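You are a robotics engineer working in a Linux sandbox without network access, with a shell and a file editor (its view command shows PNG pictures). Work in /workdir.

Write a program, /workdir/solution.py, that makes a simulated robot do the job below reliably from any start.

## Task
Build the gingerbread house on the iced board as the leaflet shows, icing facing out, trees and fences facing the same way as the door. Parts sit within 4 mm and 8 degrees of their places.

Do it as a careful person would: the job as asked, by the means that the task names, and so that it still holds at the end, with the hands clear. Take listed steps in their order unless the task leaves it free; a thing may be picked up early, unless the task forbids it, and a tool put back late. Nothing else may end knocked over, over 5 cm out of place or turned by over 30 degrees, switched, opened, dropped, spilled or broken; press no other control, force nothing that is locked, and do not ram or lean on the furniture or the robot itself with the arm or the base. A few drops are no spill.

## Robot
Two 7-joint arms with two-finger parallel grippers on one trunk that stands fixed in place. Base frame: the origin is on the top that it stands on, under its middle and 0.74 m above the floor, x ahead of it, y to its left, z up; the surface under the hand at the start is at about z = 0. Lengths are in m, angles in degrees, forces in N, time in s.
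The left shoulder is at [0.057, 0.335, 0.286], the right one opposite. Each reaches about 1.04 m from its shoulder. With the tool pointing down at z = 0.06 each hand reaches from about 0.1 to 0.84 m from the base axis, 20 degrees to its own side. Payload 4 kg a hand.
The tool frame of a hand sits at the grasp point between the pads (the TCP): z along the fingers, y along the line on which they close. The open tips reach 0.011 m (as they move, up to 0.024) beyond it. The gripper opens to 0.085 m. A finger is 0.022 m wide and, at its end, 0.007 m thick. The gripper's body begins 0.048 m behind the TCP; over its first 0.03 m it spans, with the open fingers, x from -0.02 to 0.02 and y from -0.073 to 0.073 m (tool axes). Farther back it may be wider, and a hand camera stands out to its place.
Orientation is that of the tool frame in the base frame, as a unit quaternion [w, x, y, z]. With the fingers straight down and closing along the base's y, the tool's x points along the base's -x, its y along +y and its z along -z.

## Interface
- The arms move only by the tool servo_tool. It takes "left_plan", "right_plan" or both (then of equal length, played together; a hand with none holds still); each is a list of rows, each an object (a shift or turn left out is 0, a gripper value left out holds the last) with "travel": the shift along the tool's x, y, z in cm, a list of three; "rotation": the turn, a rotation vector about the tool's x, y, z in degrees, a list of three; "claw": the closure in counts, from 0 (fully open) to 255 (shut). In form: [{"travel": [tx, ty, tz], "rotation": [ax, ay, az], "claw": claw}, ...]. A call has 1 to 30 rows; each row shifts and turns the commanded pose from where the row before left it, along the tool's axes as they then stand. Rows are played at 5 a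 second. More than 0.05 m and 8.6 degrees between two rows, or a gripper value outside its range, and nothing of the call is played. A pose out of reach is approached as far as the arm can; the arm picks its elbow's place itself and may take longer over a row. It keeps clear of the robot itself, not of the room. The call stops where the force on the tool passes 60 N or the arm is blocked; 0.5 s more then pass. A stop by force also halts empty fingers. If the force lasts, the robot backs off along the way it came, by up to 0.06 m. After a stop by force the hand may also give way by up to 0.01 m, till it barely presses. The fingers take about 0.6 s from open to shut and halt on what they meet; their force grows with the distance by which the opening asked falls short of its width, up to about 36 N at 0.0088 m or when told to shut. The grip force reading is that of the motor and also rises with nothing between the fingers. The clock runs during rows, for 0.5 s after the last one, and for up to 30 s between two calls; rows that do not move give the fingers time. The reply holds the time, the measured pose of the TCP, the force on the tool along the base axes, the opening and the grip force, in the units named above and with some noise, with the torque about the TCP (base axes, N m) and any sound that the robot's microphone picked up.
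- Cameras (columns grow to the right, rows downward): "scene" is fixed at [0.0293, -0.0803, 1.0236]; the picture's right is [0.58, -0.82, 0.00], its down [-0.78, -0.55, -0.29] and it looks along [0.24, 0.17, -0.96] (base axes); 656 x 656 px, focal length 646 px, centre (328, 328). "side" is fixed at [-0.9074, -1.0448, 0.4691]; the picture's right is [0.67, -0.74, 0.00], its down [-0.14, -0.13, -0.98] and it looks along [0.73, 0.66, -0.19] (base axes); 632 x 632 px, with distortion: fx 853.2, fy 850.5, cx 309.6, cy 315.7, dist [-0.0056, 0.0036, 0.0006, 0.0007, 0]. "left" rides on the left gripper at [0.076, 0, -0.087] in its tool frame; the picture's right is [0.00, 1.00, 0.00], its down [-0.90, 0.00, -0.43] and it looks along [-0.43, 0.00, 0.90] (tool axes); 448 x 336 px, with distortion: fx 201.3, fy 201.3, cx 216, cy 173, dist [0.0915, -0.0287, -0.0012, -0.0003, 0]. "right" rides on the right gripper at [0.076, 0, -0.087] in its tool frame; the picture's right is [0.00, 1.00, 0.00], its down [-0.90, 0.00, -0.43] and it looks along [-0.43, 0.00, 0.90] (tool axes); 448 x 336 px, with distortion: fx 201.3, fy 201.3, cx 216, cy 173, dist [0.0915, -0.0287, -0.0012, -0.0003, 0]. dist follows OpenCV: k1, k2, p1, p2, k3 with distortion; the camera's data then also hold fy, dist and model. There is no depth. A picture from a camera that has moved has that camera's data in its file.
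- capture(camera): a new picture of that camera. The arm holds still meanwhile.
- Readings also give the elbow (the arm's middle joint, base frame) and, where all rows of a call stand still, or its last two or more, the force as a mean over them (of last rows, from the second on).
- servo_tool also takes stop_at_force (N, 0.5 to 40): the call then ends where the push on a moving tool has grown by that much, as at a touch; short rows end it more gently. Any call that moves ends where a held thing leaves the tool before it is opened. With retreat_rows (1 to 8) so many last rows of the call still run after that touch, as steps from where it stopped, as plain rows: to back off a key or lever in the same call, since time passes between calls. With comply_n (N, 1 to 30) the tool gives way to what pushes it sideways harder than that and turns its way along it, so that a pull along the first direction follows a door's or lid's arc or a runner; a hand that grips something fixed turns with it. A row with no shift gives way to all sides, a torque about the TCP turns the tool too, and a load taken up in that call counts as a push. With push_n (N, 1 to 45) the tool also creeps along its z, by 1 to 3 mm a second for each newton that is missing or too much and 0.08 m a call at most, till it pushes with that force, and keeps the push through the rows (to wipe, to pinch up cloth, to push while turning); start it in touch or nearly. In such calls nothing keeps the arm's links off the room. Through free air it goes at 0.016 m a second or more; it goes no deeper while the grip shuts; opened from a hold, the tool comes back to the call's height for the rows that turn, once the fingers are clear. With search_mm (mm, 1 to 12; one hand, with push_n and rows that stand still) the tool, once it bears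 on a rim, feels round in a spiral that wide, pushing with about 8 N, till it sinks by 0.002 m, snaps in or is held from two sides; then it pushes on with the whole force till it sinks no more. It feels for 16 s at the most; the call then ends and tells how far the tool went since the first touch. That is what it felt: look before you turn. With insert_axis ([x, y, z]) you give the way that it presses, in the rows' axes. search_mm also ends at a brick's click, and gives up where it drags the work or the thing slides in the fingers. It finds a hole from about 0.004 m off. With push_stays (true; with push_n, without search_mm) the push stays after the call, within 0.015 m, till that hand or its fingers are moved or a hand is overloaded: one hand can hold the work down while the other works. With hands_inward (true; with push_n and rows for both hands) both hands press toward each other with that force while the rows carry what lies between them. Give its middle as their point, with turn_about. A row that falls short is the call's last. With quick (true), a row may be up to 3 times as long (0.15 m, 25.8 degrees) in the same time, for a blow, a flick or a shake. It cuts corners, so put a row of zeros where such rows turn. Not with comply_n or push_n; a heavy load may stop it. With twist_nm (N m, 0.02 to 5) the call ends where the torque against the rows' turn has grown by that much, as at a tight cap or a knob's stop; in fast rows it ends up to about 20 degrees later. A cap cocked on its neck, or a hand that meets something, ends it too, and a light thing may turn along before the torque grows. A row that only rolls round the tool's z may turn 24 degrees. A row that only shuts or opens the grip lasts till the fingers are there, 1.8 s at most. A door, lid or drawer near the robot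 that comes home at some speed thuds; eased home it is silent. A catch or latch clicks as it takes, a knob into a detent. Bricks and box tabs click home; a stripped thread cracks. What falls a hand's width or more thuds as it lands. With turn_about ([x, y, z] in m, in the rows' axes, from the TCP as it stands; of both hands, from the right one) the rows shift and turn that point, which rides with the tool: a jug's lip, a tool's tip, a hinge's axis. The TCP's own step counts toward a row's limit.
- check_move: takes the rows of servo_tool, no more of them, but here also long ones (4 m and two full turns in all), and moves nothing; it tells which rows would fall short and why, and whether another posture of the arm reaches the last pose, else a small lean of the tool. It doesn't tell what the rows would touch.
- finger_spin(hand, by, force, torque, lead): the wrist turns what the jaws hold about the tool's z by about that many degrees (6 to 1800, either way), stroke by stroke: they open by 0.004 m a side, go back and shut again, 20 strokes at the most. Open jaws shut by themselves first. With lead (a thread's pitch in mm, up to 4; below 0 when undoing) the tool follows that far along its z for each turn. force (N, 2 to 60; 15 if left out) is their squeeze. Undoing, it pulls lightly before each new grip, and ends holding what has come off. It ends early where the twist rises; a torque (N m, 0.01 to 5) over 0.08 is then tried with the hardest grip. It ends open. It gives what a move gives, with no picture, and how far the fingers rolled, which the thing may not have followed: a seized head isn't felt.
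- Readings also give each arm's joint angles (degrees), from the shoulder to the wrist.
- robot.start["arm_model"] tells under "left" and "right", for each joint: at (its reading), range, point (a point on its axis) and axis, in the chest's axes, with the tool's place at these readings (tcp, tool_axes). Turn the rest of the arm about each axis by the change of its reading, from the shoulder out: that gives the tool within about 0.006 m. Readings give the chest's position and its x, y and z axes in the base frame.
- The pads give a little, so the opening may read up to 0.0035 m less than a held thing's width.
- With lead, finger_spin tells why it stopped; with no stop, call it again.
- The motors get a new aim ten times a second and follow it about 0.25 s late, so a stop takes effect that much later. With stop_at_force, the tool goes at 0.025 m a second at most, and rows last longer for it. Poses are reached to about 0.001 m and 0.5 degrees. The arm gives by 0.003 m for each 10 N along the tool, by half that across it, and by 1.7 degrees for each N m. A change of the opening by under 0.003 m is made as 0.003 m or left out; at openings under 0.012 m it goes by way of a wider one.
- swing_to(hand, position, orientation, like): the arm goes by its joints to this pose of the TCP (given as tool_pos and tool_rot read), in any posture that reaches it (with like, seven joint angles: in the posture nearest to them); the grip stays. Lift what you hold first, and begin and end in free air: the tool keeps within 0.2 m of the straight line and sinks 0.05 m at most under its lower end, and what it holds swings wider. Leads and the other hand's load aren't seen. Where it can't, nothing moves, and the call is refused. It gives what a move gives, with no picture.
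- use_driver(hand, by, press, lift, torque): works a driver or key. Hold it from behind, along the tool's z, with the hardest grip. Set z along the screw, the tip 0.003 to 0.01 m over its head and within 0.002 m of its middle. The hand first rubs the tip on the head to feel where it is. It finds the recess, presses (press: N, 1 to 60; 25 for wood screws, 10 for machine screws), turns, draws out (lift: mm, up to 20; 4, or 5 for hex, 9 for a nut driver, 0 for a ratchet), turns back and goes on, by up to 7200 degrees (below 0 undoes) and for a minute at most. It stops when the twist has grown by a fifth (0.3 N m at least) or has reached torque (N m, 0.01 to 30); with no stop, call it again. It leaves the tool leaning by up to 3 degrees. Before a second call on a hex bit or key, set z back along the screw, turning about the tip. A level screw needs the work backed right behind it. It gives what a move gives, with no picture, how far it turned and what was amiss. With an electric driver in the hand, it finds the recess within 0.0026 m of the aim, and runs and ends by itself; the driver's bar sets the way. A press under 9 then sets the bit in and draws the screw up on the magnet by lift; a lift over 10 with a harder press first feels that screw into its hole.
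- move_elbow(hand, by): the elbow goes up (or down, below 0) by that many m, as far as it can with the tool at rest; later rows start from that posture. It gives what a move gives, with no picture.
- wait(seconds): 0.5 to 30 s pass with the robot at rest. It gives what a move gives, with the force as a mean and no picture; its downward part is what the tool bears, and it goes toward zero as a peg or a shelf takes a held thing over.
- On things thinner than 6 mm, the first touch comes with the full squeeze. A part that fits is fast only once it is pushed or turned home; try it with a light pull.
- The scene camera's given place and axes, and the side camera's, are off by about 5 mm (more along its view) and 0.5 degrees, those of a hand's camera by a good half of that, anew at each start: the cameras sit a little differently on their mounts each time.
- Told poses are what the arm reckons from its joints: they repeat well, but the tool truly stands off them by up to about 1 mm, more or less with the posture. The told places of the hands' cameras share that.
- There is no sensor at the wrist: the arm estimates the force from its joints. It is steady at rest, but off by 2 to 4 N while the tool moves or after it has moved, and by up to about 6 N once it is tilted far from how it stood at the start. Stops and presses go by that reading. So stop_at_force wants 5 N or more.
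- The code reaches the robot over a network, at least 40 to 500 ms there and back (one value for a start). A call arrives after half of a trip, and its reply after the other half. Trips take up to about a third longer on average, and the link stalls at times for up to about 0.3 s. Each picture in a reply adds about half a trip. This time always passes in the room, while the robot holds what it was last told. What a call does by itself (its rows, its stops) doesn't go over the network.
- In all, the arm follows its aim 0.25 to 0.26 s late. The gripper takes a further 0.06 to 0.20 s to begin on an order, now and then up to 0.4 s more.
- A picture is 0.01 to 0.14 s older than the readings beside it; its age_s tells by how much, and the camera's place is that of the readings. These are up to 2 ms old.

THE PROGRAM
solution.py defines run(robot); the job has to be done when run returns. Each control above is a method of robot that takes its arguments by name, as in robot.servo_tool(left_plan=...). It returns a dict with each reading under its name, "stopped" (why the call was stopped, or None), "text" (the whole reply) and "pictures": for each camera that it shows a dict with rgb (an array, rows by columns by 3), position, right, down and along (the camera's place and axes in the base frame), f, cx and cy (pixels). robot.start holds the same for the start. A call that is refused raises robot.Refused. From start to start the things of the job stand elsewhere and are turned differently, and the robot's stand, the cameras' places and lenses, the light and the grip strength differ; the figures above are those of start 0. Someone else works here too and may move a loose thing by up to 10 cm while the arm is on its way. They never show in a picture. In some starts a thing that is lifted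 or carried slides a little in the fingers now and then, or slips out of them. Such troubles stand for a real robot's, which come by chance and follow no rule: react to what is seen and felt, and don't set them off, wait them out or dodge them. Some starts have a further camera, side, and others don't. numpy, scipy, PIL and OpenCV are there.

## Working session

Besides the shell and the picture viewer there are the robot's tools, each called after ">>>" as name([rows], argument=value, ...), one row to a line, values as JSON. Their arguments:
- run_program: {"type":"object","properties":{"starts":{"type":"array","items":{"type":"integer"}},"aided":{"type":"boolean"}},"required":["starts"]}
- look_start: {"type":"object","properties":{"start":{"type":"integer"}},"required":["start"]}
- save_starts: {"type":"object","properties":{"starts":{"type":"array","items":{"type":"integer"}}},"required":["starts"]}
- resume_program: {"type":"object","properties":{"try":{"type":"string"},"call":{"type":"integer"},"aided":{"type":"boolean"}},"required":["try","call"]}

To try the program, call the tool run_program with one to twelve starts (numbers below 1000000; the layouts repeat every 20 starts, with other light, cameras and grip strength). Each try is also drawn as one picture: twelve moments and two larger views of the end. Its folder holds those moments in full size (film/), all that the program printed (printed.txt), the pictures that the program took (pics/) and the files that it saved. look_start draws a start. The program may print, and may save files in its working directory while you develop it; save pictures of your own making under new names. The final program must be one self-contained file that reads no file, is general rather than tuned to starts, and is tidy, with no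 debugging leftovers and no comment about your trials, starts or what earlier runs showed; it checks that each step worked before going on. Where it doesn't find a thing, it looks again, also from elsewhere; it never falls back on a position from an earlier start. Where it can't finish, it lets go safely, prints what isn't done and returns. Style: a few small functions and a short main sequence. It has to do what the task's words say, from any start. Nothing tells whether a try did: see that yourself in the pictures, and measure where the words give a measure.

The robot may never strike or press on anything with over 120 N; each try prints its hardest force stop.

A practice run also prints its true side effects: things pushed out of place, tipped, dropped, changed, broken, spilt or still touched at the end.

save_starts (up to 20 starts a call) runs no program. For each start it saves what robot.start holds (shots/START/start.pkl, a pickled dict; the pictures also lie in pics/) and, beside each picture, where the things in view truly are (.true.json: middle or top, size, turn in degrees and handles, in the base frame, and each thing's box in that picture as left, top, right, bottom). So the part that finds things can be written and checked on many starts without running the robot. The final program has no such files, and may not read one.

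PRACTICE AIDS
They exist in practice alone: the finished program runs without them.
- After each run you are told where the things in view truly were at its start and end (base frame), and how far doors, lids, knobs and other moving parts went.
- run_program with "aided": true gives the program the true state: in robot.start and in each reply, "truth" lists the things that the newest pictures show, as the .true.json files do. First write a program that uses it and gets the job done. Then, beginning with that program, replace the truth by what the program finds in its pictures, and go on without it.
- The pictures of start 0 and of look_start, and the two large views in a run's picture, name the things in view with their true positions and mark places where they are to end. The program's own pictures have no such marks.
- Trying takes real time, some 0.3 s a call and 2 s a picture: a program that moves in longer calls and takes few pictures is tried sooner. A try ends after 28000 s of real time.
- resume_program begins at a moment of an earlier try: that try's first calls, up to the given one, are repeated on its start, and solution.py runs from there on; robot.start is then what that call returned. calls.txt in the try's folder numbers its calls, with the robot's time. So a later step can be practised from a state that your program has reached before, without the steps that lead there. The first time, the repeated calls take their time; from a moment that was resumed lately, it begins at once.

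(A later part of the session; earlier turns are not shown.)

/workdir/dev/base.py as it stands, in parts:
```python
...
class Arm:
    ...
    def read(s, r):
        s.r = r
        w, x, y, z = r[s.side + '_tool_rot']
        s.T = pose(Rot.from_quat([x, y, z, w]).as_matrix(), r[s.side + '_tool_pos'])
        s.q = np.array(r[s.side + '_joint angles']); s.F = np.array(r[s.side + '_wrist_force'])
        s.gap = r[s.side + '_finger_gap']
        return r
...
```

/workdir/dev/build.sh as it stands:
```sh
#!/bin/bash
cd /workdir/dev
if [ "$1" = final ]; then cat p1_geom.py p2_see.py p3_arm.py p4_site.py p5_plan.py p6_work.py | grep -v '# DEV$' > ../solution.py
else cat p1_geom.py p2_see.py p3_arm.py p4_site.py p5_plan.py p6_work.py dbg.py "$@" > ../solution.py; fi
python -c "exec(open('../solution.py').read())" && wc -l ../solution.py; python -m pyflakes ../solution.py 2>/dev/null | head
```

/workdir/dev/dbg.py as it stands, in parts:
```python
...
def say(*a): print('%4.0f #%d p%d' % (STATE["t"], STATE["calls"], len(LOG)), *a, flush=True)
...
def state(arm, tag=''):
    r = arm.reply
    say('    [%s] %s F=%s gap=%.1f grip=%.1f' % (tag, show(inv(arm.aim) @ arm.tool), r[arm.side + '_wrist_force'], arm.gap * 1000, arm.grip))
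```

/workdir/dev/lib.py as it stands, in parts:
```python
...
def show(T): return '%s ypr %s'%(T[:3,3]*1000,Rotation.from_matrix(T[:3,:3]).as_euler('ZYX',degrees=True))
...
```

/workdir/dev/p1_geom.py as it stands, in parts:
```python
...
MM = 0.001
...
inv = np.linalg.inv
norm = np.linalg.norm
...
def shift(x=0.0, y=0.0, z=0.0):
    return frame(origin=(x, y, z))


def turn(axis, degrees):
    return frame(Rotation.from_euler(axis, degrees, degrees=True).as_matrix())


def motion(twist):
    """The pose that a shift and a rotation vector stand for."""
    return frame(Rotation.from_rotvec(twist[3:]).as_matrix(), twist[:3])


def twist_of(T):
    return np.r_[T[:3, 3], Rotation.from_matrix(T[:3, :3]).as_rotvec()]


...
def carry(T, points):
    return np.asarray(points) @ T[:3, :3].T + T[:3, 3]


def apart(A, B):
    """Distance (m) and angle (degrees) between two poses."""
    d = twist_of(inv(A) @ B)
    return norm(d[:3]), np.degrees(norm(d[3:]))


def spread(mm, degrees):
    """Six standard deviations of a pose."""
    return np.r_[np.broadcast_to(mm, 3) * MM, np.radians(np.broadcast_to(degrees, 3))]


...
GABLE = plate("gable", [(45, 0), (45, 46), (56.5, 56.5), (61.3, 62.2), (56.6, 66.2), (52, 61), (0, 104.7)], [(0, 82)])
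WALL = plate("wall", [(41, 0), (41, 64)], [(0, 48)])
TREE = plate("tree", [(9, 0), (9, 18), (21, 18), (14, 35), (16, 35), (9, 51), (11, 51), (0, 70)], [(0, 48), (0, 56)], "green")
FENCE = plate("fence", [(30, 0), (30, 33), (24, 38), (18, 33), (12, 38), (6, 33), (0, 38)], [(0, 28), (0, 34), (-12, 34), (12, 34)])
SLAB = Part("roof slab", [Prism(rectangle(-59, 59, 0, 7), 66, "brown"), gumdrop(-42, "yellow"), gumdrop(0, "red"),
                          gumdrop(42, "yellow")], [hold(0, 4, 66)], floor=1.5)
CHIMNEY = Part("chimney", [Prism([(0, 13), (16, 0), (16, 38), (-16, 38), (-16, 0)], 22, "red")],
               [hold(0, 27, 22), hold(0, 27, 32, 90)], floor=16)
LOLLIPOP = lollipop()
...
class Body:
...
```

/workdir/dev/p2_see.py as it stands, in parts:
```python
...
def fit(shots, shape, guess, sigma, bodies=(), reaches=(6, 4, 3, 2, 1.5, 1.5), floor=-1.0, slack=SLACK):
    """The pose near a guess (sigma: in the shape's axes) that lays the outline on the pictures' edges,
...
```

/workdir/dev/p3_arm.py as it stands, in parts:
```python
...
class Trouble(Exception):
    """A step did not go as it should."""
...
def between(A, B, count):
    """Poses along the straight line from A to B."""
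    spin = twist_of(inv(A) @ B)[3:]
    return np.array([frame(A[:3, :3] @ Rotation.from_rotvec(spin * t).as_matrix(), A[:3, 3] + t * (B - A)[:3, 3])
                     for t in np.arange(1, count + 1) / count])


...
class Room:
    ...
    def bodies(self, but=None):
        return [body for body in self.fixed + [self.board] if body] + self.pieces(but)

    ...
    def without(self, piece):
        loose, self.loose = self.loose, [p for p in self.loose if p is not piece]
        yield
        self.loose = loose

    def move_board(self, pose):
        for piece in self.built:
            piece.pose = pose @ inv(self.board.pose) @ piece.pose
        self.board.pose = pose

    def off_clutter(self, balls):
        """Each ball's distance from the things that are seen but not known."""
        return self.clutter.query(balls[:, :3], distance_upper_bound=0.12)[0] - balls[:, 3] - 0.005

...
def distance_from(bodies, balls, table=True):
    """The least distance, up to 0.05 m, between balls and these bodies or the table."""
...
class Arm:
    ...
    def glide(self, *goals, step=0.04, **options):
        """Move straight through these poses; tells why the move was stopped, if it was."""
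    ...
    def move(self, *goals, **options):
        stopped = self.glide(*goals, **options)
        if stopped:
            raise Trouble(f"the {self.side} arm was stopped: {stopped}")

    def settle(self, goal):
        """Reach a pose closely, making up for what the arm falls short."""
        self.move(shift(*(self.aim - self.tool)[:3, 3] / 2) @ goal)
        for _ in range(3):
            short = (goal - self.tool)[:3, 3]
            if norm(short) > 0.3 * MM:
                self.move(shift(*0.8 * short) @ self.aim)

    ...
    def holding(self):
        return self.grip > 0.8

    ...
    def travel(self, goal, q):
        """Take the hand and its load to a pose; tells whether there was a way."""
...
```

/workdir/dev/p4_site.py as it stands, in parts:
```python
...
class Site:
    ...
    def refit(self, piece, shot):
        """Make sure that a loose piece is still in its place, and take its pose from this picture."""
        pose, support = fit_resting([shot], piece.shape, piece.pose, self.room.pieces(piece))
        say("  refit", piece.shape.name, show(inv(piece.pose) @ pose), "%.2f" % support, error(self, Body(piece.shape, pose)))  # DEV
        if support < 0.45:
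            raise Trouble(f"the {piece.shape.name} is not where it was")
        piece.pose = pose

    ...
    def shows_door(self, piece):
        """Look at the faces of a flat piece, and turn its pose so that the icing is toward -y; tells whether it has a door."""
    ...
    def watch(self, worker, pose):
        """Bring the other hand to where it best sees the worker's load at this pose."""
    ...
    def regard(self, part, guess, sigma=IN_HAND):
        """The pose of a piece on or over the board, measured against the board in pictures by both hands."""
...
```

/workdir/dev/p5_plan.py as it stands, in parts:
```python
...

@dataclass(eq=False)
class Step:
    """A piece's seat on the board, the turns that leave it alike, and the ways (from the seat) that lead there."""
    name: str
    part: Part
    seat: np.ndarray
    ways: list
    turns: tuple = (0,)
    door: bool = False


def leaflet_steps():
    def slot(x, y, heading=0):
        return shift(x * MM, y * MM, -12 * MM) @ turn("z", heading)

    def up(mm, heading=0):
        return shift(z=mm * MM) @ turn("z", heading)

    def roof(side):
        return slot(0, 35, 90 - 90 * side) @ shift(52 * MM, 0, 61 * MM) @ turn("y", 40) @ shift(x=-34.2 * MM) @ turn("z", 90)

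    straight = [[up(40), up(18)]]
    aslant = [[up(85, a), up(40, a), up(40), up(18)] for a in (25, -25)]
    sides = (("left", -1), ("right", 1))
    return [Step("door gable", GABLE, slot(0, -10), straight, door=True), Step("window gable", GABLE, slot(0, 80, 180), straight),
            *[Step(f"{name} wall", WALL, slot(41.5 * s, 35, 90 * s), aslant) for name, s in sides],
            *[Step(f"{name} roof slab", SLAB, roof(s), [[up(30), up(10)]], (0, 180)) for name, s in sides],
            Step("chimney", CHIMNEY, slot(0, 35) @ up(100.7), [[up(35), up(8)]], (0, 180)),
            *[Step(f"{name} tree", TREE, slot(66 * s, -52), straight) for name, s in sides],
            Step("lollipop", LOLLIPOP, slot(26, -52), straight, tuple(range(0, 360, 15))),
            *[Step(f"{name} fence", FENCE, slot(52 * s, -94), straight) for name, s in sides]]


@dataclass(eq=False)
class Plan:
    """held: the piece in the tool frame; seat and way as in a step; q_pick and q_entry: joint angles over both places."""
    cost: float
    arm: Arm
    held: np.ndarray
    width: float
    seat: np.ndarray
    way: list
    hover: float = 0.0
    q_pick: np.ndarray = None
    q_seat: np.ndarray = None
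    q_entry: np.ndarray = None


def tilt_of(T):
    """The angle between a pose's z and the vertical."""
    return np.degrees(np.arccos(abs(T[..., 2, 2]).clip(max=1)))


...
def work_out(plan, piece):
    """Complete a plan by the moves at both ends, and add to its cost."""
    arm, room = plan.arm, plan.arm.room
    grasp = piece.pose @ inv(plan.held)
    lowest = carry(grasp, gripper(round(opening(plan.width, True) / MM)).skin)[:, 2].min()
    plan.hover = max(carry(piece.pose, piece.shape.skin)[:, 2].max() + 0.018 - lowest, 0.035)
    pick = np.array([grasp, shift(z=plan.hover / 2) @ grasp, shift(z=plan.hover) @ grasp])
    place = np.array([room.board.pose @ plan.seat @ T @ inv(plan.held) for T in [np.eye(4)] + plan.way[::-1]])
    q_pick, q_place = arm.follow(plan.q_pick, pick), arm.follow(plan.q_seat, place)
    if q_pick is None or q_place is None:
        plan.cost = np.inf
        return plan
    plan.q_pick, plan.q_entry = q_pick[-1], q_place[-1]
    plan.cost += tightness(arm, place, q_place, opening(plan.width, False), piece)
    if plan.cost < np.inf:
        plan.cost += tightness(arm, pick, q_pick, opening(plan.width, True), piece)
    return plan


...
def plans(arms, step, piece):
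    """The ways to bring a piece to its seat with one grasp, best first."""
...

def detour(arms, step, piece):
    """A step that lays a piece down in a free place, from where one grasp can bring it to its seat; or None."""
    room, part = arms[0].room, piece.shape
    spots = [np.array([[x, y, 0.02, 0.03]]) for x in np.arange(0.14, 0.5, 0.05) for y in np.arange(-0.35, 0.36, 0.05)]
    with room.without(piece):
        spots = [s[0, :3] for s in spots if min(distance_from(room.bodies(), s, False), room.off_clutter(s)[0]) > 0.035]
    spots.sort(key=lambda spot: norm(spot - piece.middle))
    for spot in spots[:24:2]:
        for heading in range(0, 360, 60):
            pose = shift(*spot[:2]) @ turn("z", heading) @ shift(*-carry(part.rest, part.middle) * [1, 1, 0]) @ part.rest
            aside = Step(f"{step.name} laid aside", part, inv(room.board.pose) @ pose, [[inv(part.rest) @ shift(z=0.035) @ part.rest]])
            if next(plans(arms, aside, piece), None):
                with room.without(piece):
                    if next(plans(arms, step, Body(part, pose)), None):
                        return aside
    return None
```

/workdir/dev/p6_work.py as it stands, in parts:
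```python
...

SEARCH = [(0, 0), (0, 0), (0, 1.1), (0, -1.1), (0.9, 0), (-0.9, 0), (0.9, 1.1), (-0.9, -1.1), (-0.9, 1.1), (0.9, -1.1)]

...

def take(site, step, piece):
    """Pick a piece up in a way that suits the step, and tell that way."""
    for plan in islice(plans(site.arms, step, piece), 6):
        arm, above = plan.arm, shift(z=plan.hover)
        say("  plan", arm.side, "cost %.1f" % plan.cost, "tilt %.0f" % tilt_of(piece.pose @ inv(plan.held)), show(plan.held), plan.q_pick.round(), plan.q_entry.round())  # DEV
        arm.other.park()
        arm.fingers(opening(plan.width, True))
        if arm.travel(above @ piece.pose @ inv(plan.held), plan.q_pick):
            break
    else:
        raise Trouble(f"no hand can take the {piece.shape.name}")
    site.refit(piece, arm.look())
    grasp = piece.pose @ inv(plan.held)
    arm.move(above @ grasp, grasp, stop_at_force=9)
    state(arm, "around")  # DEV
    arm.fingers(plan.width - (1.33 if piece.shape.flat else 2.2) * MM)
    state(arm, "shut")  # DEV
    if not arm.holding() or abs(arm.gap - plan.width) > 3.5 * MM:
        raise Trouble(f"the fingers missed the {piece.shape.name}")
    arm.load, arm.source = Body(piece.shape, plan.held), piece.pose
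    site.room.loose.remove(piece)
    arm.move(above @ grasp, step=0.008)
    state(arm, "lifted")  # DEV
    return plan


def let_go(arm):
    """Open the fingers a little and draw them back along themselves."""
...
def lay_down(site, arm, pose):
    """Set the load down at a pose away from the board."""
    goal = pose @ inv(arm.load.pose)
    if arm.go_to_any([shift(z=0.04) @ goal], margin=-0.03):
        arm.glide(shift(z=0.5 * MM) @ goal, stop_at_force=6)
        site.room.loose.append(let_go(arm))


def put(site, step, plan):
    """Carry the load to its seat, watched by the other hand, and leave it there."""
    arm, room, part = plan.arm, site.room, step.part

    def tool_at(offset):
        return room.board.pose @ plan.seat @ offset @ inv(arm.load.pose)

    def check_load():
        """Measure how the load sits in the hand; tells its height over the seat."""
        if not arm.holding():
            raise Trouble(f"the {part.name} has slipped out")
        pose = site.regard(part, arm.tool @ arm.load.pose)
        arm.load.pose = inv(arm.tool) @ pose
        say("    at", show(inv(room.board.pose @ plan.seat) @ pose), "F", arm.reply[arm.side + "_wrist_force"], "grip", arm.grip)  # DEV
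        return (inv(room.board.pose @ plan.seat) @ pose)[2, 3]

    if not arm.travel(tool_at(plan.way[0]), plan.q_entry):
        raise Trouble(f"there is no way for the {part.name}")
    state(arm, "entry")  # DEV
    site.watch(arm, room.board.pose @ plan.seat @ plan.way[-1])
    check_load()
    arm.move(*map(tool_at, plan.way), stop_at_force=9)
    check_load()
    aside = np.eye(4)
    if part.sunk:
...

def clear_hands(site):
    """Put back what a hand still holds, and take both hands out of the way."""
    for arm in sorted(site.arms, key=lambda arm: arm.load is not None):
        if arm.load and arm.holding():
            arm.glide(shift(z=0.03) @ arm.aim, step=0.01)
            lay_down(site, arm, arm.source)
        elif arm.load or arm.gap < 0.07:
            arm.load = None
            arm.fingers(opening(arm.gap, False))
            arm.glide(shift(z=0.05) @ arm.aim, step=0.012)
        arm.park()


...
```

View /workdir/v/a.png

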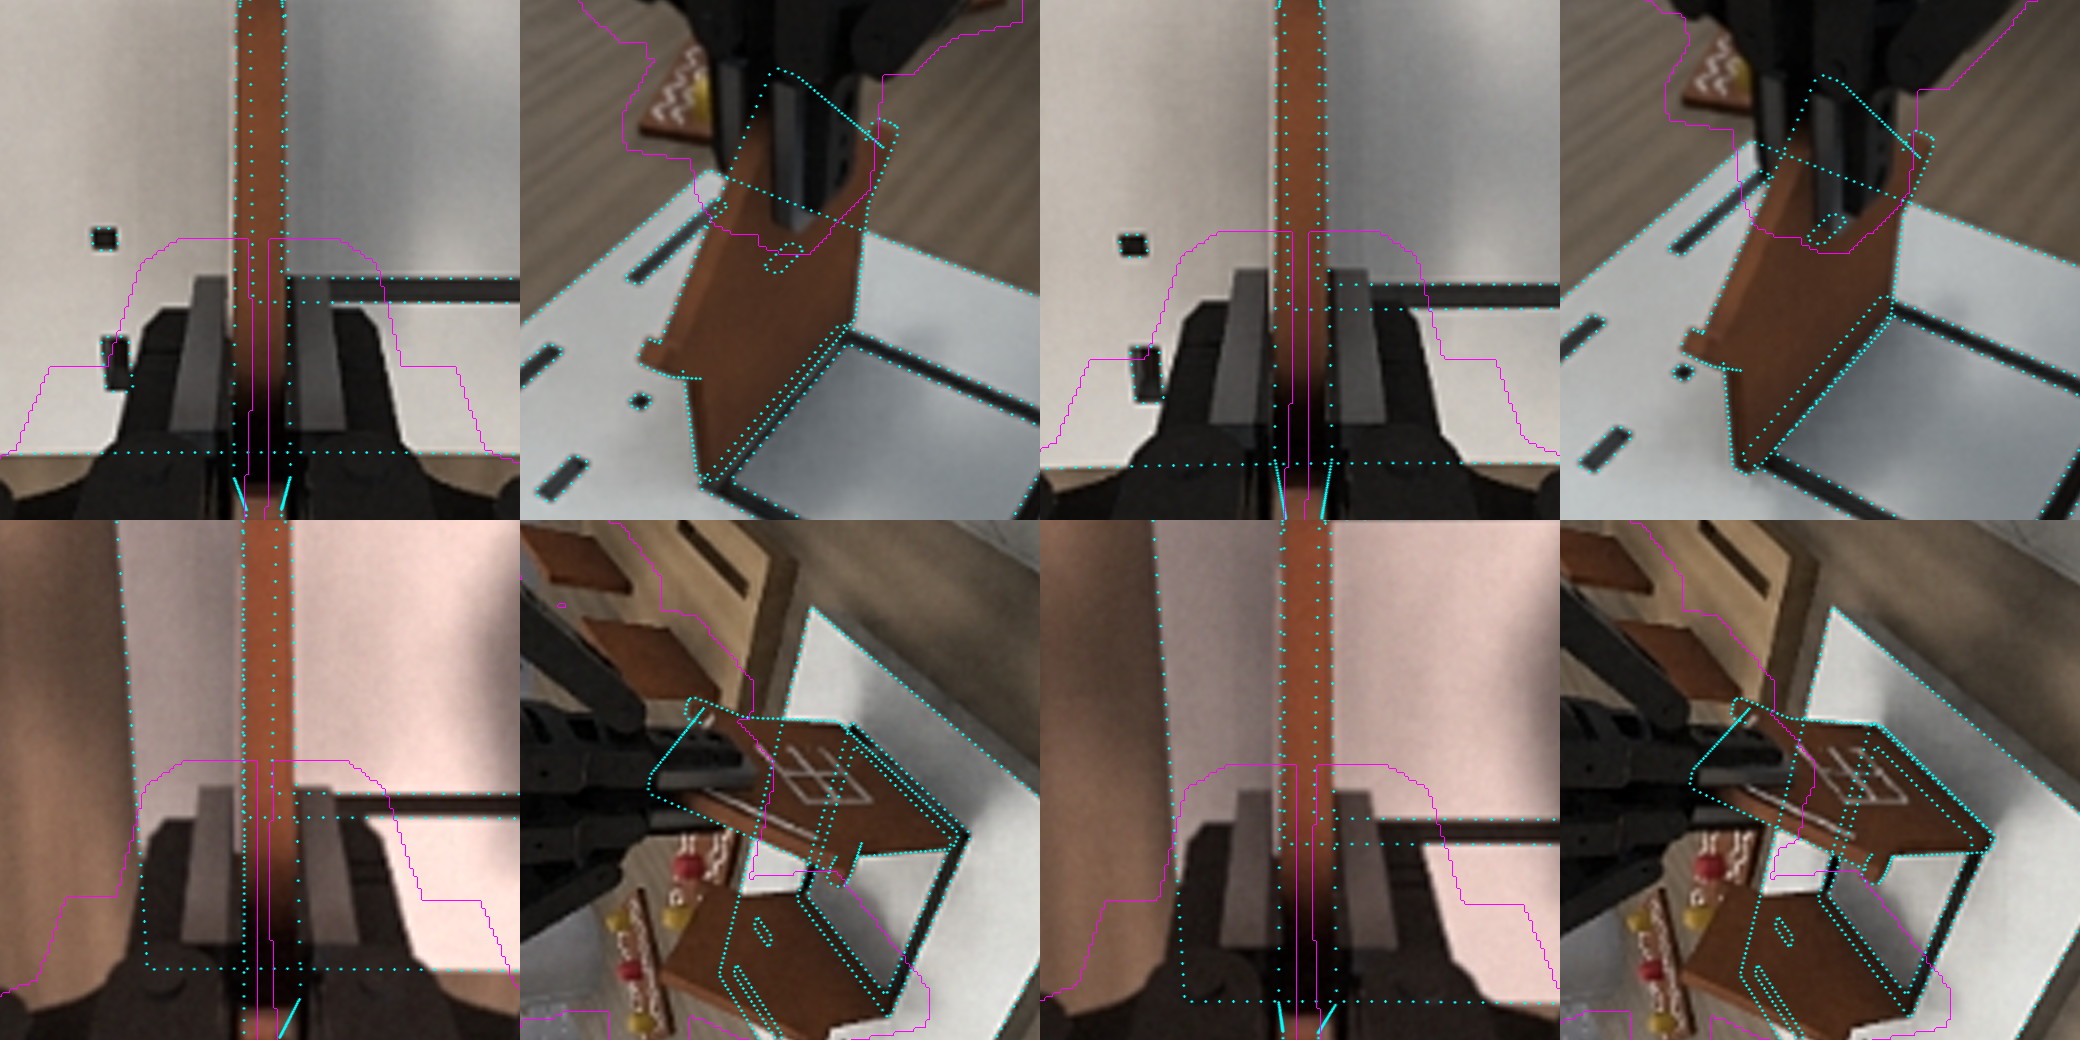

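```bash
cd /workdir/dev; python - <<'EOF'
s=open('p5_plan.py').read()
a=s.index('@dataclass(eq=False)\nclass Step'); b=s.index('@dataclass(eq=False)\nclass Plan')
s=s[:a]+'''@dataclass(eq=False)
class Way:
    """A piece's poses from its seat: down to just over it, and then into the mouth of its slot."""
    approach: list
    dip: list


@dataclass(eq=False)
class Step:
    """A piece's seat on the board, the ways that lead there, and the turns that leave it alike."""
    name: str
    part: Part
    seat: np.ndarray
    ways: list
    turns: tuple = (0,)
    door: bool = False


def up(mm, heading=0):
    return shift(z=mm * MM) @ turn("z", heading)


def corner_first(half_length, tilt):
    """Ways that dip one corner into the slot and slide it to the end, so that the other corner must fit."""
    def pose(side, along, height, share):
        corner = side * half_length * MM
        return shift(corner + side * along * MM, 0, height * MM) @ turn("y", side * tilt * share) @ shift(-corner)

    return [Way([pose(s, -2.2, 38, 1), pose(s, -2.2, 17, 1)],
                [pose(s, -2.2, 14, 1), pose(s, -2.2, 9.3, 1), pose(s, 1.2, 9.3, 1), pose(s, 1.8, 6.5, 0), up(6)]) for s in (1, -1)]


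def leaflet_steps():
    def slot(x, y, heading=0):
        return shift(x * MM, y * MM, -12 * MM) @ turn("z", heading)

    def roof(side):
        return slot(0, 35, 90 - 90 * side) @ shift(52 * MM, 0, 61 * MM) @ turn("y", 40) @ shift(x=-34.2 * MM) @ turn("z", 90)

    between_gables = [Way([up(85, a), up(40, a), up(40), up(18)], [up(14), up(8)]) for a in (25, -25)]
    sides = (("left", -1), ("right", 1))
    return [Step("door gable", GABLE, slot(0, -10), corner_first(45, 3.5), door=True),
            Step("window gable", GABLE, slot(0, 80, 180), corner_first(45, 3.5)),
            *[Step(f"{name} wall", WALL, slot(41.5 * s, 35, 90 * s), between_gables) for name, s in sides],
            *[Step(f"{name} roof slab", SLAB, roof(s), [Way([up(30), up(12)], [up(4), up(2)])], (0, 180)) for name, s in sides],
            Step("chimney", CHIMNEY, slot(0, 35) @ up(100.7), [Way([up(35), up(10)], [up(5), up(3)])], (0, 180)),
            *[Step(f"{name} tree", TREE, slot(66 * s, -52), corner_first(9, 13)) for name, s in sides],
            Step("lollipop", LOLLIPOP, slot(26, -52), [Way([up(40), up(18)], [up(14), up(8)])], tuple(range(0, 360, 15))),
            *[Step(f"{name} fence", FENCE, slot(52 * s, -94), corner_first(30, 5)) for name, s in sides]]


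'''+s[b:]
s=s.replace("    way: list\n","    way: Way\n")
s=s.replace("for T in [np.eye(4)] + plan.way[::-1]])","for T in [np.eye(4), plan.way.dip[1]] + plan.way.approach[::-1]])")
s=s.replace("plan.way[0]","plan.way.approach[0]")
a=s.index('def detour(')
s=s[:a]+'''def detours(arms, step, piece):
    """Steps that lay a piece down in a free place from where one grasp brings it to its seat, with their costs."""
    room, part = arms[0].room, piece.shape
    spots = [np.array([[x, y, 0.02, 0.03]]) for x in np.arange(0.14, 0.5, 0.05) for y in np.arange(-0.35, 0.36, 0.05)]
    with room.without(piece):
        spots = [s[0, :3] for s in spots if min(distance_from(room.bodies(), s, False), room.off_clutter(s)[0]) > 0.04]
    rise = [inv(part.rest) @ up(mm) @ part.rest for mm in (40, 10, 5)]
    for spot in sorted(spots, key=lambda spot: norm(spot - piece.middle))[:24:2]:
        for heading in range(0, 360, 60):
            pose = shift(*spot[:2]) @ turn("z", heading) @ shift(*-carry(part.rest, part.middle) * [1, 1, 0]) @ part.rest
            aside = Step(f"{step.name} laid aside", part, inv(room.board.pose) @ pose, [Way(rise[:1], rise[1:])])
            first = next(plans(arms, aside, piece), None)
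            with room.without(piece):
                second = first and next(plans(arms, step, Body(part, pose)), None)
            if second:
                yield first.cost + second.cost, aside
'''
open('p5_plan.py','w').write(s)

s=open('p3_arm.py').read()
s=s.replace('''        """Reach a pose closely, making up for what the arm falls short."""''','''        """Bring the load's foot closely to where this tool pose has it, making up for what the arm falls short."""''')
s=s.replace("short = (goal - self.tool)[:3, 3]","short = ((goal - self.tool) @ self.load.pose)[:3, 3]")
open('p3_arm.py','w').write(s)

s=open('p4_site.py').read()
s=s.replace('''        piece.pose = pose

    def close_view''','''        piece.pose = between(piece.pose, pose, 2)[0] if apart(piece.pose, pose)[0] < 2.5 * MM else pose

    def close_view''')
open('p4_site.py','w').write(s)

s=open('p6_work.py').read()
a=s.index('SEARCH = '); b=s.index('def take(')
s=s[:a]+'''SEARCH = [(0, 0), (0, 0), (0, 1.1), (0, -1.1), (1, 0), (-1, 0), (1, 1.5), (-1, -1.5), (-1, 1.5), (1, -1.5)]


def choose(site, step):
    """The loose piece that suits a step, after a close look at it."""
    seat = (site.room.board.pose @ step.seat)[:3, 3]
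    for piece in sorted((p for p in site.room.loose if p.shape is step.part), key=lambda p: norm(p.middle - seat)):
        if not piece.shape.flat:
            site.refit(piece, site.close_view(piece.middle, 0.24, 0, 12))
            return piece
        if site.shows_door(piece) == step.door:
            return piece
    raise Trouble(f"no {step.name} is to be found")


'''+s[b:]
a=s.index('def put('); b=s.index('def clear_hands(')
s=s[:a]+'''def tool_for(plan, offset):
    """The tool pose that has the load at this offset from its seat."""
    return plan.arm.room.board.pose @ plan.seat @ offset @ inv(plan.arm.load.pose)


def check_load(site, plan):
    """Measure how the load sits in the hand; tells how high its foot's higher end is over the seat."""
    arm, load = plan.arm, plan.arm.load
    if not arm.holding():
        raise Trouble(f"the {load.shape.name} has slipped out")
    if load.shape.flat:
        load.pose = plan.held @ motion(twist_of(inv(plan.held) @ load.pose) * [1, 0, 1, 0, 1, 0])
    pose = site.regard(load.shape, arm.tool @ load.pose)
    load.pose, offset = inv(arm.tool) @ pose, inv(site.room.board.pose @ plan.seat) @ pose
    say("    at", show(offset), "F", arm.reply[arm.side + "_wrist_force"], "grip", arm.grip)  # DEV
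    return carry(offset, load.shape.skin[load.shape.skin[:, 2] < MM])[:, 2].max()


def seat_load(site, plan, aside):
    """One go at bringing the load from just over its seat right down into it; tells whether it got there."""
    arm, sunk = plan.arm, plan.arm.load.shape.sunk
    poised, *dip = [tool_for(plan, aside @ T) for T in plan.way.dip]
    arm.settle(poised)
    state(arm, "poised")  # DEV
    ahead = shift(*(arm.aim - poised)[:3, 3])
    arm.glide(*[ahead @ T for T in dip], step=0.002, stop_at_force=7)
    state(arm, "in")  # DEV
    if sunk and check_load(site, plan) > sunk - 1.8 * MM:
        return False
    for _ in range(2):
        arm.glide(tool_for(plan, shift(z=0.2 * MM)), step=0.003, stop_at_force=7)
        state(arm, "seated")  # DEV
        if check_load(site, plan) < 2.2 * MM:
            return True
    return False


def put(site, plan):
    """Carry the load to its seat, watched by the other hand, and leave it there; tells how it then stands."""
    arm, part = plan.arm, plan.arm.load.shape
    if not arm.travel(tool_for(plan, plan.way.approach[0]), plan.q_entry):
        raise Trouble(f"there is no way for the {part.name}")
    state(arm, "entry")  # DEV
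    site.watch(arm, site.room.board.pose @ plan.seat @ plan.way.approach[-1])
    check_load(site, plan)
    arm.move(*[tool_for(plan, T) for T in plan.way.approach], stop_at_force=9)
    for x, y in SEARCH:
        check_load(site, plan)
        if seat_load(site, plan, shift(x * MM, y * MM)):
            piece = let_go(arm)
            piece.pose = site.regard(part, piece.pose, spread(2, 3))
            return piece
        say("  MISSED")  # DEV
        height = (inv(site.room.board.pose @ plan.seat) @ arm.tool @ arm.load.pose)[2, 3]
        arm.move(shift(z=part.sunk + 0.009 - height) @ arm.aim, tool_for(plan, plan.way.approach[-1]), step=0.006)
    raise Trouble(f"the {part.name} does not go into its place")


def sits(site, step, piece):
    """Whether a piece stands in its seat."""
    seats = [site.room.board.pose @ step.seat @ turn("z", a) for a in step.turns]
    offset = min((inv(seat) @ piece.pose for seat in seats), key=lambda T: apart(np.eye(4), T)[1])
    distance = norm(carry(offset, step.part.middle) - step.part.middle)
    angle = tilt_of(offset) if step.part is LOLLIPOP else apart(np.eye(4), offset)[1]
    say("  PLACED", step.name, "%.1f mm %.1f deg" % (distance / MM, angle), show(offset))  # DEV
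    return distance < 3.2 * MM and angle < 6


def carry_out(site, step):
    room, piece = site.room, choose(site, step)
    if not next(plans(site.arms, step, piece), None):
        _, aside = min(islice(detours(site.arms, step, piece), 5), key=lambda found: found[0], default=(0, None))
        if not aside:
            raise Trouble(f"no hand can take the {step.part.name}")
        lay_down(site, take(site, aside, piece).arm, room.board.pose @ aside.seat)
        piece = choose(site, step)
    for _ in range(3):
        piece = put(site, take(site, step, piece))
        if sits(site, step, piece):
            return room.built.append(piece)
        room.loose.append(piece)
    raise Trouble(f"the {step.name} does not stay in its place")


'''+s[b:]
open('p6_work.py','w').write(s)
EOF
./build.sh
```

```text
1539 ../solution.py
```

>>> run_program(starts=[0,5], aided=true)

```text
start 0: the program ran to its end; ended at 277 s after 167 calls; force stops 0; side effects: gin wall1 is still touched; picture: runs/012_start0/film.png
truly, at the start (base frame, m): iced board middle [0.346, 0.009, 0.009], turned -93.0 degrees; door gable middle [0.467, 0.25, 0.059], turned -86.0 degrees; window gable middle [0.458, 0.39, 0.059], turned -86.0 degrees; gingerbread wall middle [0.399, 0.386, 0.038], turned -86.0 degrees; biscuit tree middle [0.42, -0.17, 0.041], turned -115.0 degrees; biscuit fence middle [0.353, -0.169, 0.025], turned -115.0 degrees; gingerbread wall middle [0.407, 0.246, 0.038], turned -86.0 degrees; biscuit tree middle [0.387, -0.238, 0.041], turned -115.0 degrees; biscuit fence middle [0.311, -0.26, 0.025], turned -115.0 degrees; red lollipop middle [0.184, -0.1, 0.008], turned 176.0 degrees; roof slab middle [0.218, 0.361, 0.012], turned -126.0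 degrees; roof slab middle [0.193, 0.206, 0.012], turned -164.0 degrees; biscuit chimney middle [0.487, -0.165, 0.019], turned -147.0 degrees; gingerbread leaflet middle [0.629, 0.02, 0.133], turned -90.0 degrees; biscuit rack middle [0.433, 0.318, 0.009], turned -86.0 degrees; biscuit rack middle [0.359, -0.227, 0.009], turned -115.0 degrees
truly, at the end (base frame, m): iced board middle [0.347, 0.009, 0.009], turned -93.0 degrees; door gable middle [0.337, 0.01, 0.059], turned -93.0 degrees; window gable middle [0.428, 0.005, 0.059], turned 87.0 degrees; gingerbread wall middle [0.398, 0.386, 0.038], turned -87.0 degrees; biscuit tree middle [0.42, -0.17, 0.041], turned -115.0 degrees; biscuit fence middle [0.353, -0.169, 0.025], turned -115.0 degrees; gingerbread wall middle [0.385, 0.048, 0.038], turned 177.0 degrees; biscuit tree middle [0.387, -0.238, 0.041], turned -115.0 degrees; biscuit fence middle [0.311, -0.26, 0.025], turned -115.0 degrees; red lollipop middle [0.184, -0.1, 0.008], turned 176.0 degrees; roof slab middle [0.218, 0.361, 0.012], turned -126.0 degrees; roof slab middle [0.193, 0.206, 0.012], turned -164.0 degrees; biscuit chimney middle [0.487, -0.165, 0.019], turned -147.0 degrees; biscuit rack middle [0.359, -0.227, 0.009], turned -115.0 degrees; gingerbread leaflet middle [0.629, 0.02, 0.133], turned -90.0 degrees; biscuit rack middle [0.433, 0.318, 0.009], turned -87.0 degrees
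cost 1.8 tilt 0 [-0.   0.  60.9] ypr [-180.    0. -180.] [  13.   24.   -0.  119.   -0.   37. -108.] [ 46.  26.   8. 103.  -4.  51. -59.]
 247 #139 p48   refit wall [-6.  -2.4  0.1] ypr [-1.9 -0.   0. ] 0.81 err [-1.   5.7  0.2] tilt 0
 249 #140 p48     [around] [-0.2 -0.4  0.2] ypr [-0.1 -0.1 -0. ] F=[1.1, -0.4, -0.3] gap=22.8 grip=0.0
 250 #141 p48     [shut] [-0.1 -0.5  0.3] ypr [-0.1 -0.1 -0. ] F=[1.4, -0.6, -0.3] gap=6.9 grip=4.4
 252 #142 p48     [lifted] [-0.3 -0.3 -0.2] ypr [-0.1 -0.1 -0. ] F=[1.0, 1.0, -0.7] gap=6.9 grip=4.0
 258 #145 p48     [entry] [ 0.2 -0.2  0.1] ypr [-0.4  0.1  0. ] F=[1.4, 0.4, -1.4] gap=6.9 grip=4.5
 265 #149 p48   watch True doubt 1.01 best 0.78 [ 0.1  -0.17  0.17]
 265 #151 p50   board [-0.6 -1.5 -0. ] ypr [ 0. -0.  0.] 0.82
 265 #151 p50   regard wall [6.1 0.3 0.6] ypr [-0.9  0.   0.3] 0.92 err [-0.6 -0.3 -0.1] tilt 0
 265 #151 p50     at [ 3.7  3.1 85.5] ypr [24.5  0.2  0.3] F [1.4, 0.4, -1.4] grip 4.5
 269 #154 p52   board [-0.   0.2 -0. ] ypr [0. 0. 0.] 0.66
 269 #154 p52   regard wall [-0.7  1.1 -0. ] ypr [0.  0.5 0.5] 0.74 err [-0.3 -1.2  0.3] tilt 0
 269 #154 p52     at [-0.5  0.9 18. ] ypr [1.1 0.7 0.2] F [1.4, -0.6, 0.8] grip 3.9
 272 #158 p52     [poised] [-0.2  0.2 -0.1] ypr [-0.1 -0.  -0.1] F=[1.9, 0.3, -0.3] gap=6.9 grip=3.8
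 274 #159 p52     [in] [ 0.   0.1 -0. ] ypr [-0.1 -0.  -0.1] F=[1.0, -0.3, -1.8] gap=6.9 grip=3.6
 274 #161 p54   board [ 0.2 -0.1 -0. ] ypr [0. 0. 0.] 0.68
 274 #161 p54   regard wall [ 0.1  0.4 -0.1] ypr [-0.1 -0.4 -0.1] 1.00 err [-0.5 -0.4  0.9] tilt 0
 274 #161 p54     at [ 0.3 -0.4  8.5] ypr [-0.1 -0.4 -0.5] F [1.0, -0.3, -1.8] grip 3.6
 275 #162 p54     [seated] [-0.  -0.   0.1] ypr [ 0.1 -0.2  0. ] F=[0.3, -0.5, -1.6] gap=6.9 grip=4.0
 275 #164 p56   board [-0.1 -0.  -0. ] ypr [-0.  0.  0.] 0.67
 275 #164 p56   regard wall [6.6 0.2 6. ] ypr [-0.1 -0.7 -0.2] 0.42 err [-6.9 -0.2  6.5] tilt 0
 275 #164 p56     at [ 6.8 -0.1  6.1] ypr [-0.1 -0.9 -0.1] F [0.3, -0.5, -1.6] grip 4.0
 277 #165 p56     [seated] [-1.4  0.5 -1.5] ypr [ 0.2 -0.3  0. ] F=[-3.4, 0.5, 2.2] gap=6.9 grip=4.8
 277 #167 p58   board [ 0.1  0.8 -0. ] ypr [-0.1  0.   0. ] 0.77
 277 #167 p58   regard wall [ 0. -0.  0.] ypr [-0.  0.  0.] 0.00 err [-3.   0.5  3.2] tilt 0
left wall: the wall is not to be seen where it should be
the wall is not to be seen where it should be
 277 #167 p58 cpu 30
Not done: left wall, right wall, left roof slab, right roof slab, chimney, left tree, right tree, lollipop, left fence, right fence

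start 5: the program ran to its end; ended at 323 s after 168 calls; force stops 0; side effects: gin wall1 is still touched; picture: runs/012_start5/film.png
truly, at the start (base frame, m): iced board middle [0.365, -0.03, 0.009], turned -90.0 degrees; door gable middle [0.462, 0.175, 0.059], turned -92.0 degrees; window gable middle [0.467, 0.315, 0.059], turned -92.0 degrees; gingerbread wall middle [0.407, 0.317, 0.038], turned -92.0 degrees; biscuit tree middle [0.34, -0.177, 0.041], turned -59.0 degrees; biscuit fence middle [0.303, -0.232, 0.025], turned -59.0 degrees; gingerbread wall middle [0.402, 0.177, 0.038], turned -92.0 degrees; biscuit tree middle [0.379, -0.242, 0.041], turned -59.0 degrees; biscuit fence middle [0.355, -0.318, 0.025], turned -59.0 degrees; red lollipop middle [0.488, -0.24, 0.008], turned -14.0 degrees; roof slab middle [0.142, 0.198, 0.012], turned 145.0 degrees; roof slab middle [0.284, 0.14, 0.012], turned -91.0 degrees; biscuit chimney middle [0.196, -0.148, 0.019], turned -137.0 degrees; biscuit rack middle [0.435, 0.246, 0.009], turned -92.0 degrees; gingerbread leaflet middle [0.629, -0.03, 0.133], turned -90.0 degrees; biscuit rack middle [0.354, -0.26, 0.009], turned -59.0 degrees
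truly, at the end (base frame, m): iced board middle [0.365, -0.03, 0.009], turned -90.0 degrees; door gable middle [0.351, -0.03, 0.059], turned -90.0 degrees; window gable middle [0.451, -0.03, 0.059], turned 90.0 degrees; gingerbread wall middle [0.407, 0.317, 0.038], turned -92.0 degrees; biscuit tree middle [0.34, -0.177, 0.041], turned -59.0 degrees; biscuit fence middle [0.303, -0.232, 0.025], turned -59.0 degrees; gingerbread wall middle [0.403, 0.012, 0.046], turned -180.0 degrees; biscuit tree middle [0.379, -0.242, 0.041], turned -59.0 degrees; biscuit fence middle [0.355, -0.318, 0.025], turned -59.0 degrees; red lollipop middle [0.488, -0.24, 0.008], turned -14.0 degrees; roof slab middle [0.142, 0.198, 0.012], turned 145.0 degrees; roof slab middle [0.284, 0.14, 0.012], turned -91.0 degrees; biscuit chimney middle [0.196, -0.148, 0.019], turned -137.0 degrees; biscuit rack middle [0.435, 0.246, 0.009], turned -92.0 degrees; gingerbread leaflet middle [0.629, -0.03, 0.133], turned -90.0 degrees; biscuit rack middle [0.354, -0.26, 0.009], turned -59.0 degrees
 seen 0.80
 261 #132 p47   plan right cost 6.6 tilt 0 [-0.   0.  60.9] ypr [180.   0. 180.] [56. 51.  1. 63. -1. 66. 35.] [ 40.  33.  -7.  93.   5.  55. -24.]
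 287 #141 p48   refit wall [-3.5 -3.3  0.2] ypr [-2.5 -0.   0. ] 0.69 err [ 0.8  4.2 -0.4] tilt 0
 290 #142 p48     [around] [-0.  -0.2  0.1] ypr [-0.2  0.   0.1] F=[-0.9, 0.0, -1.3] gap=23.8 grip=0.0
 291 #143 p48     [shut] [ 0.2 -0.2 -0.1] ypr [0.1 0.  0.1] F=[-0.9, 0.3, -1.6] gap=7.0 grip=6.4
 293 #144 p48     [lifted] [-0.1  0.2 -0.7] ypr [0.1 0.1 0. ] F=[-1.4, 0.2, -2.7] gap=7.0 grip=6.0
 300 #147 p48     [entry] [0.1 0.  0.3] ypr [-0.2  0.   0.1] F=[0.7, 0.3, -1.0] gap=6.6 grip=6.4
 307 #150 p48   watch True doubt 1.18 best 0.72 [0.12 0.2  0.12]
 307 #152 p50   board [-0.3 -0.3  0. ] ypr [-0. -0.  0.] 1.00
 307 #152 p50   regard wall [5.6 0.2 0.2] ypr [-0.   0.4  0.2] 0.94 err [-1.   0.2 -0.7] tilt 0
 307 #152 p50     at [ 4.7  2.6 84.9] ypr [25.3  0.4  0. ] F [0.7, 0.3, -1.0] grip 6.4
 312 #155 p52   board [0.1 0.1 0. ] ypr [0. 0. 0.] 1.00
 312 #155 p52   regard wall [-0.2  0.1 -1. ] ypr [-0.2  0.6  0.3] 1.00 err [-1.3 -0.3 -1.9] tilt 1
 312 #155 p52     at [-0.  -0.  16.7] ypr [-0.2  0.5 -0.1] F [0.0, 0.0, -0.6] grip 6.7
 316 #159 p52     [poised] [ 0.6 -0.3  0.2] ypr [0.2 0.  0.2] F=[0.0, 0.9, -1.3] gap=6.6 grip=6.3
 318 #160 p52     [in] [-0.2  0.1  0.7] ypr [ 0.2 -0.1  0.2] F=[0.2, 1.3, 0.0] gap=6.6 grip=6.5
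 318 #162 p54   board [0. 0. 0.] ypr [-0.  0.  0.] 1.00
 318 #162 p54   regard wall [-0.2  0.  -0.5] ypr [-0.   0.2  0. ] 0.83 err [-1.4  0.5 -1.6] tilt 1
 318 #162 p54     at [ 0.3 -0.1  6.9] ypr [ 0.   0.1 -0.5] F [0.2, 1.3, 0.0] grip 6.5
 320 #163 p54     [seated] [-0.1 -0.1  0.3] ypr [-0.   0.3 -0.1] F=[-1.3, -0.5, -0.8] gap=6.6 grip=6.7
 320 #165 p56   board [-0.  -0.1  0. ] ypr [0. 0. 0.] 1.00
 320 #165 p56   regard wall [-7.6 -0.1 -7. ] ypr [ 0.  13.2  0. ] 0.50 err [-0.7 -0.2 -9.5] tilt 1
 320 #165 p56     at [-7.9 -0.1 -7.1] ypr [ 0.1 13.4  0.1] F [-1.3, -0.5, -0.8] grip 6.7
 322 #166 p56     [seated] [-0.3 -0.4  0.3] ypr [-0.1  0.1  0.1] F=[-0.6, 1.5, 0.2] gap=6.6 grip=6.7
 322 #168 p58   board [-0.1 -0.3  0. ] ypr [-0.  0.  0.] 0.89
 322 #168 p58   regard wall [0. 0. 0.] ypr [-0.  0. -0.] 0.00 err [-3.5  0.1 -8.5] tilt 10
left wall: the wall is not to be seen where it should be
the wall is not to be seen where it should be
 322 #168 p58 cpu 35
Not done: left wall, right wall, left roof slab, right roof slab, chimney, left tree, right tree, lollipop, left fence, right fence
```

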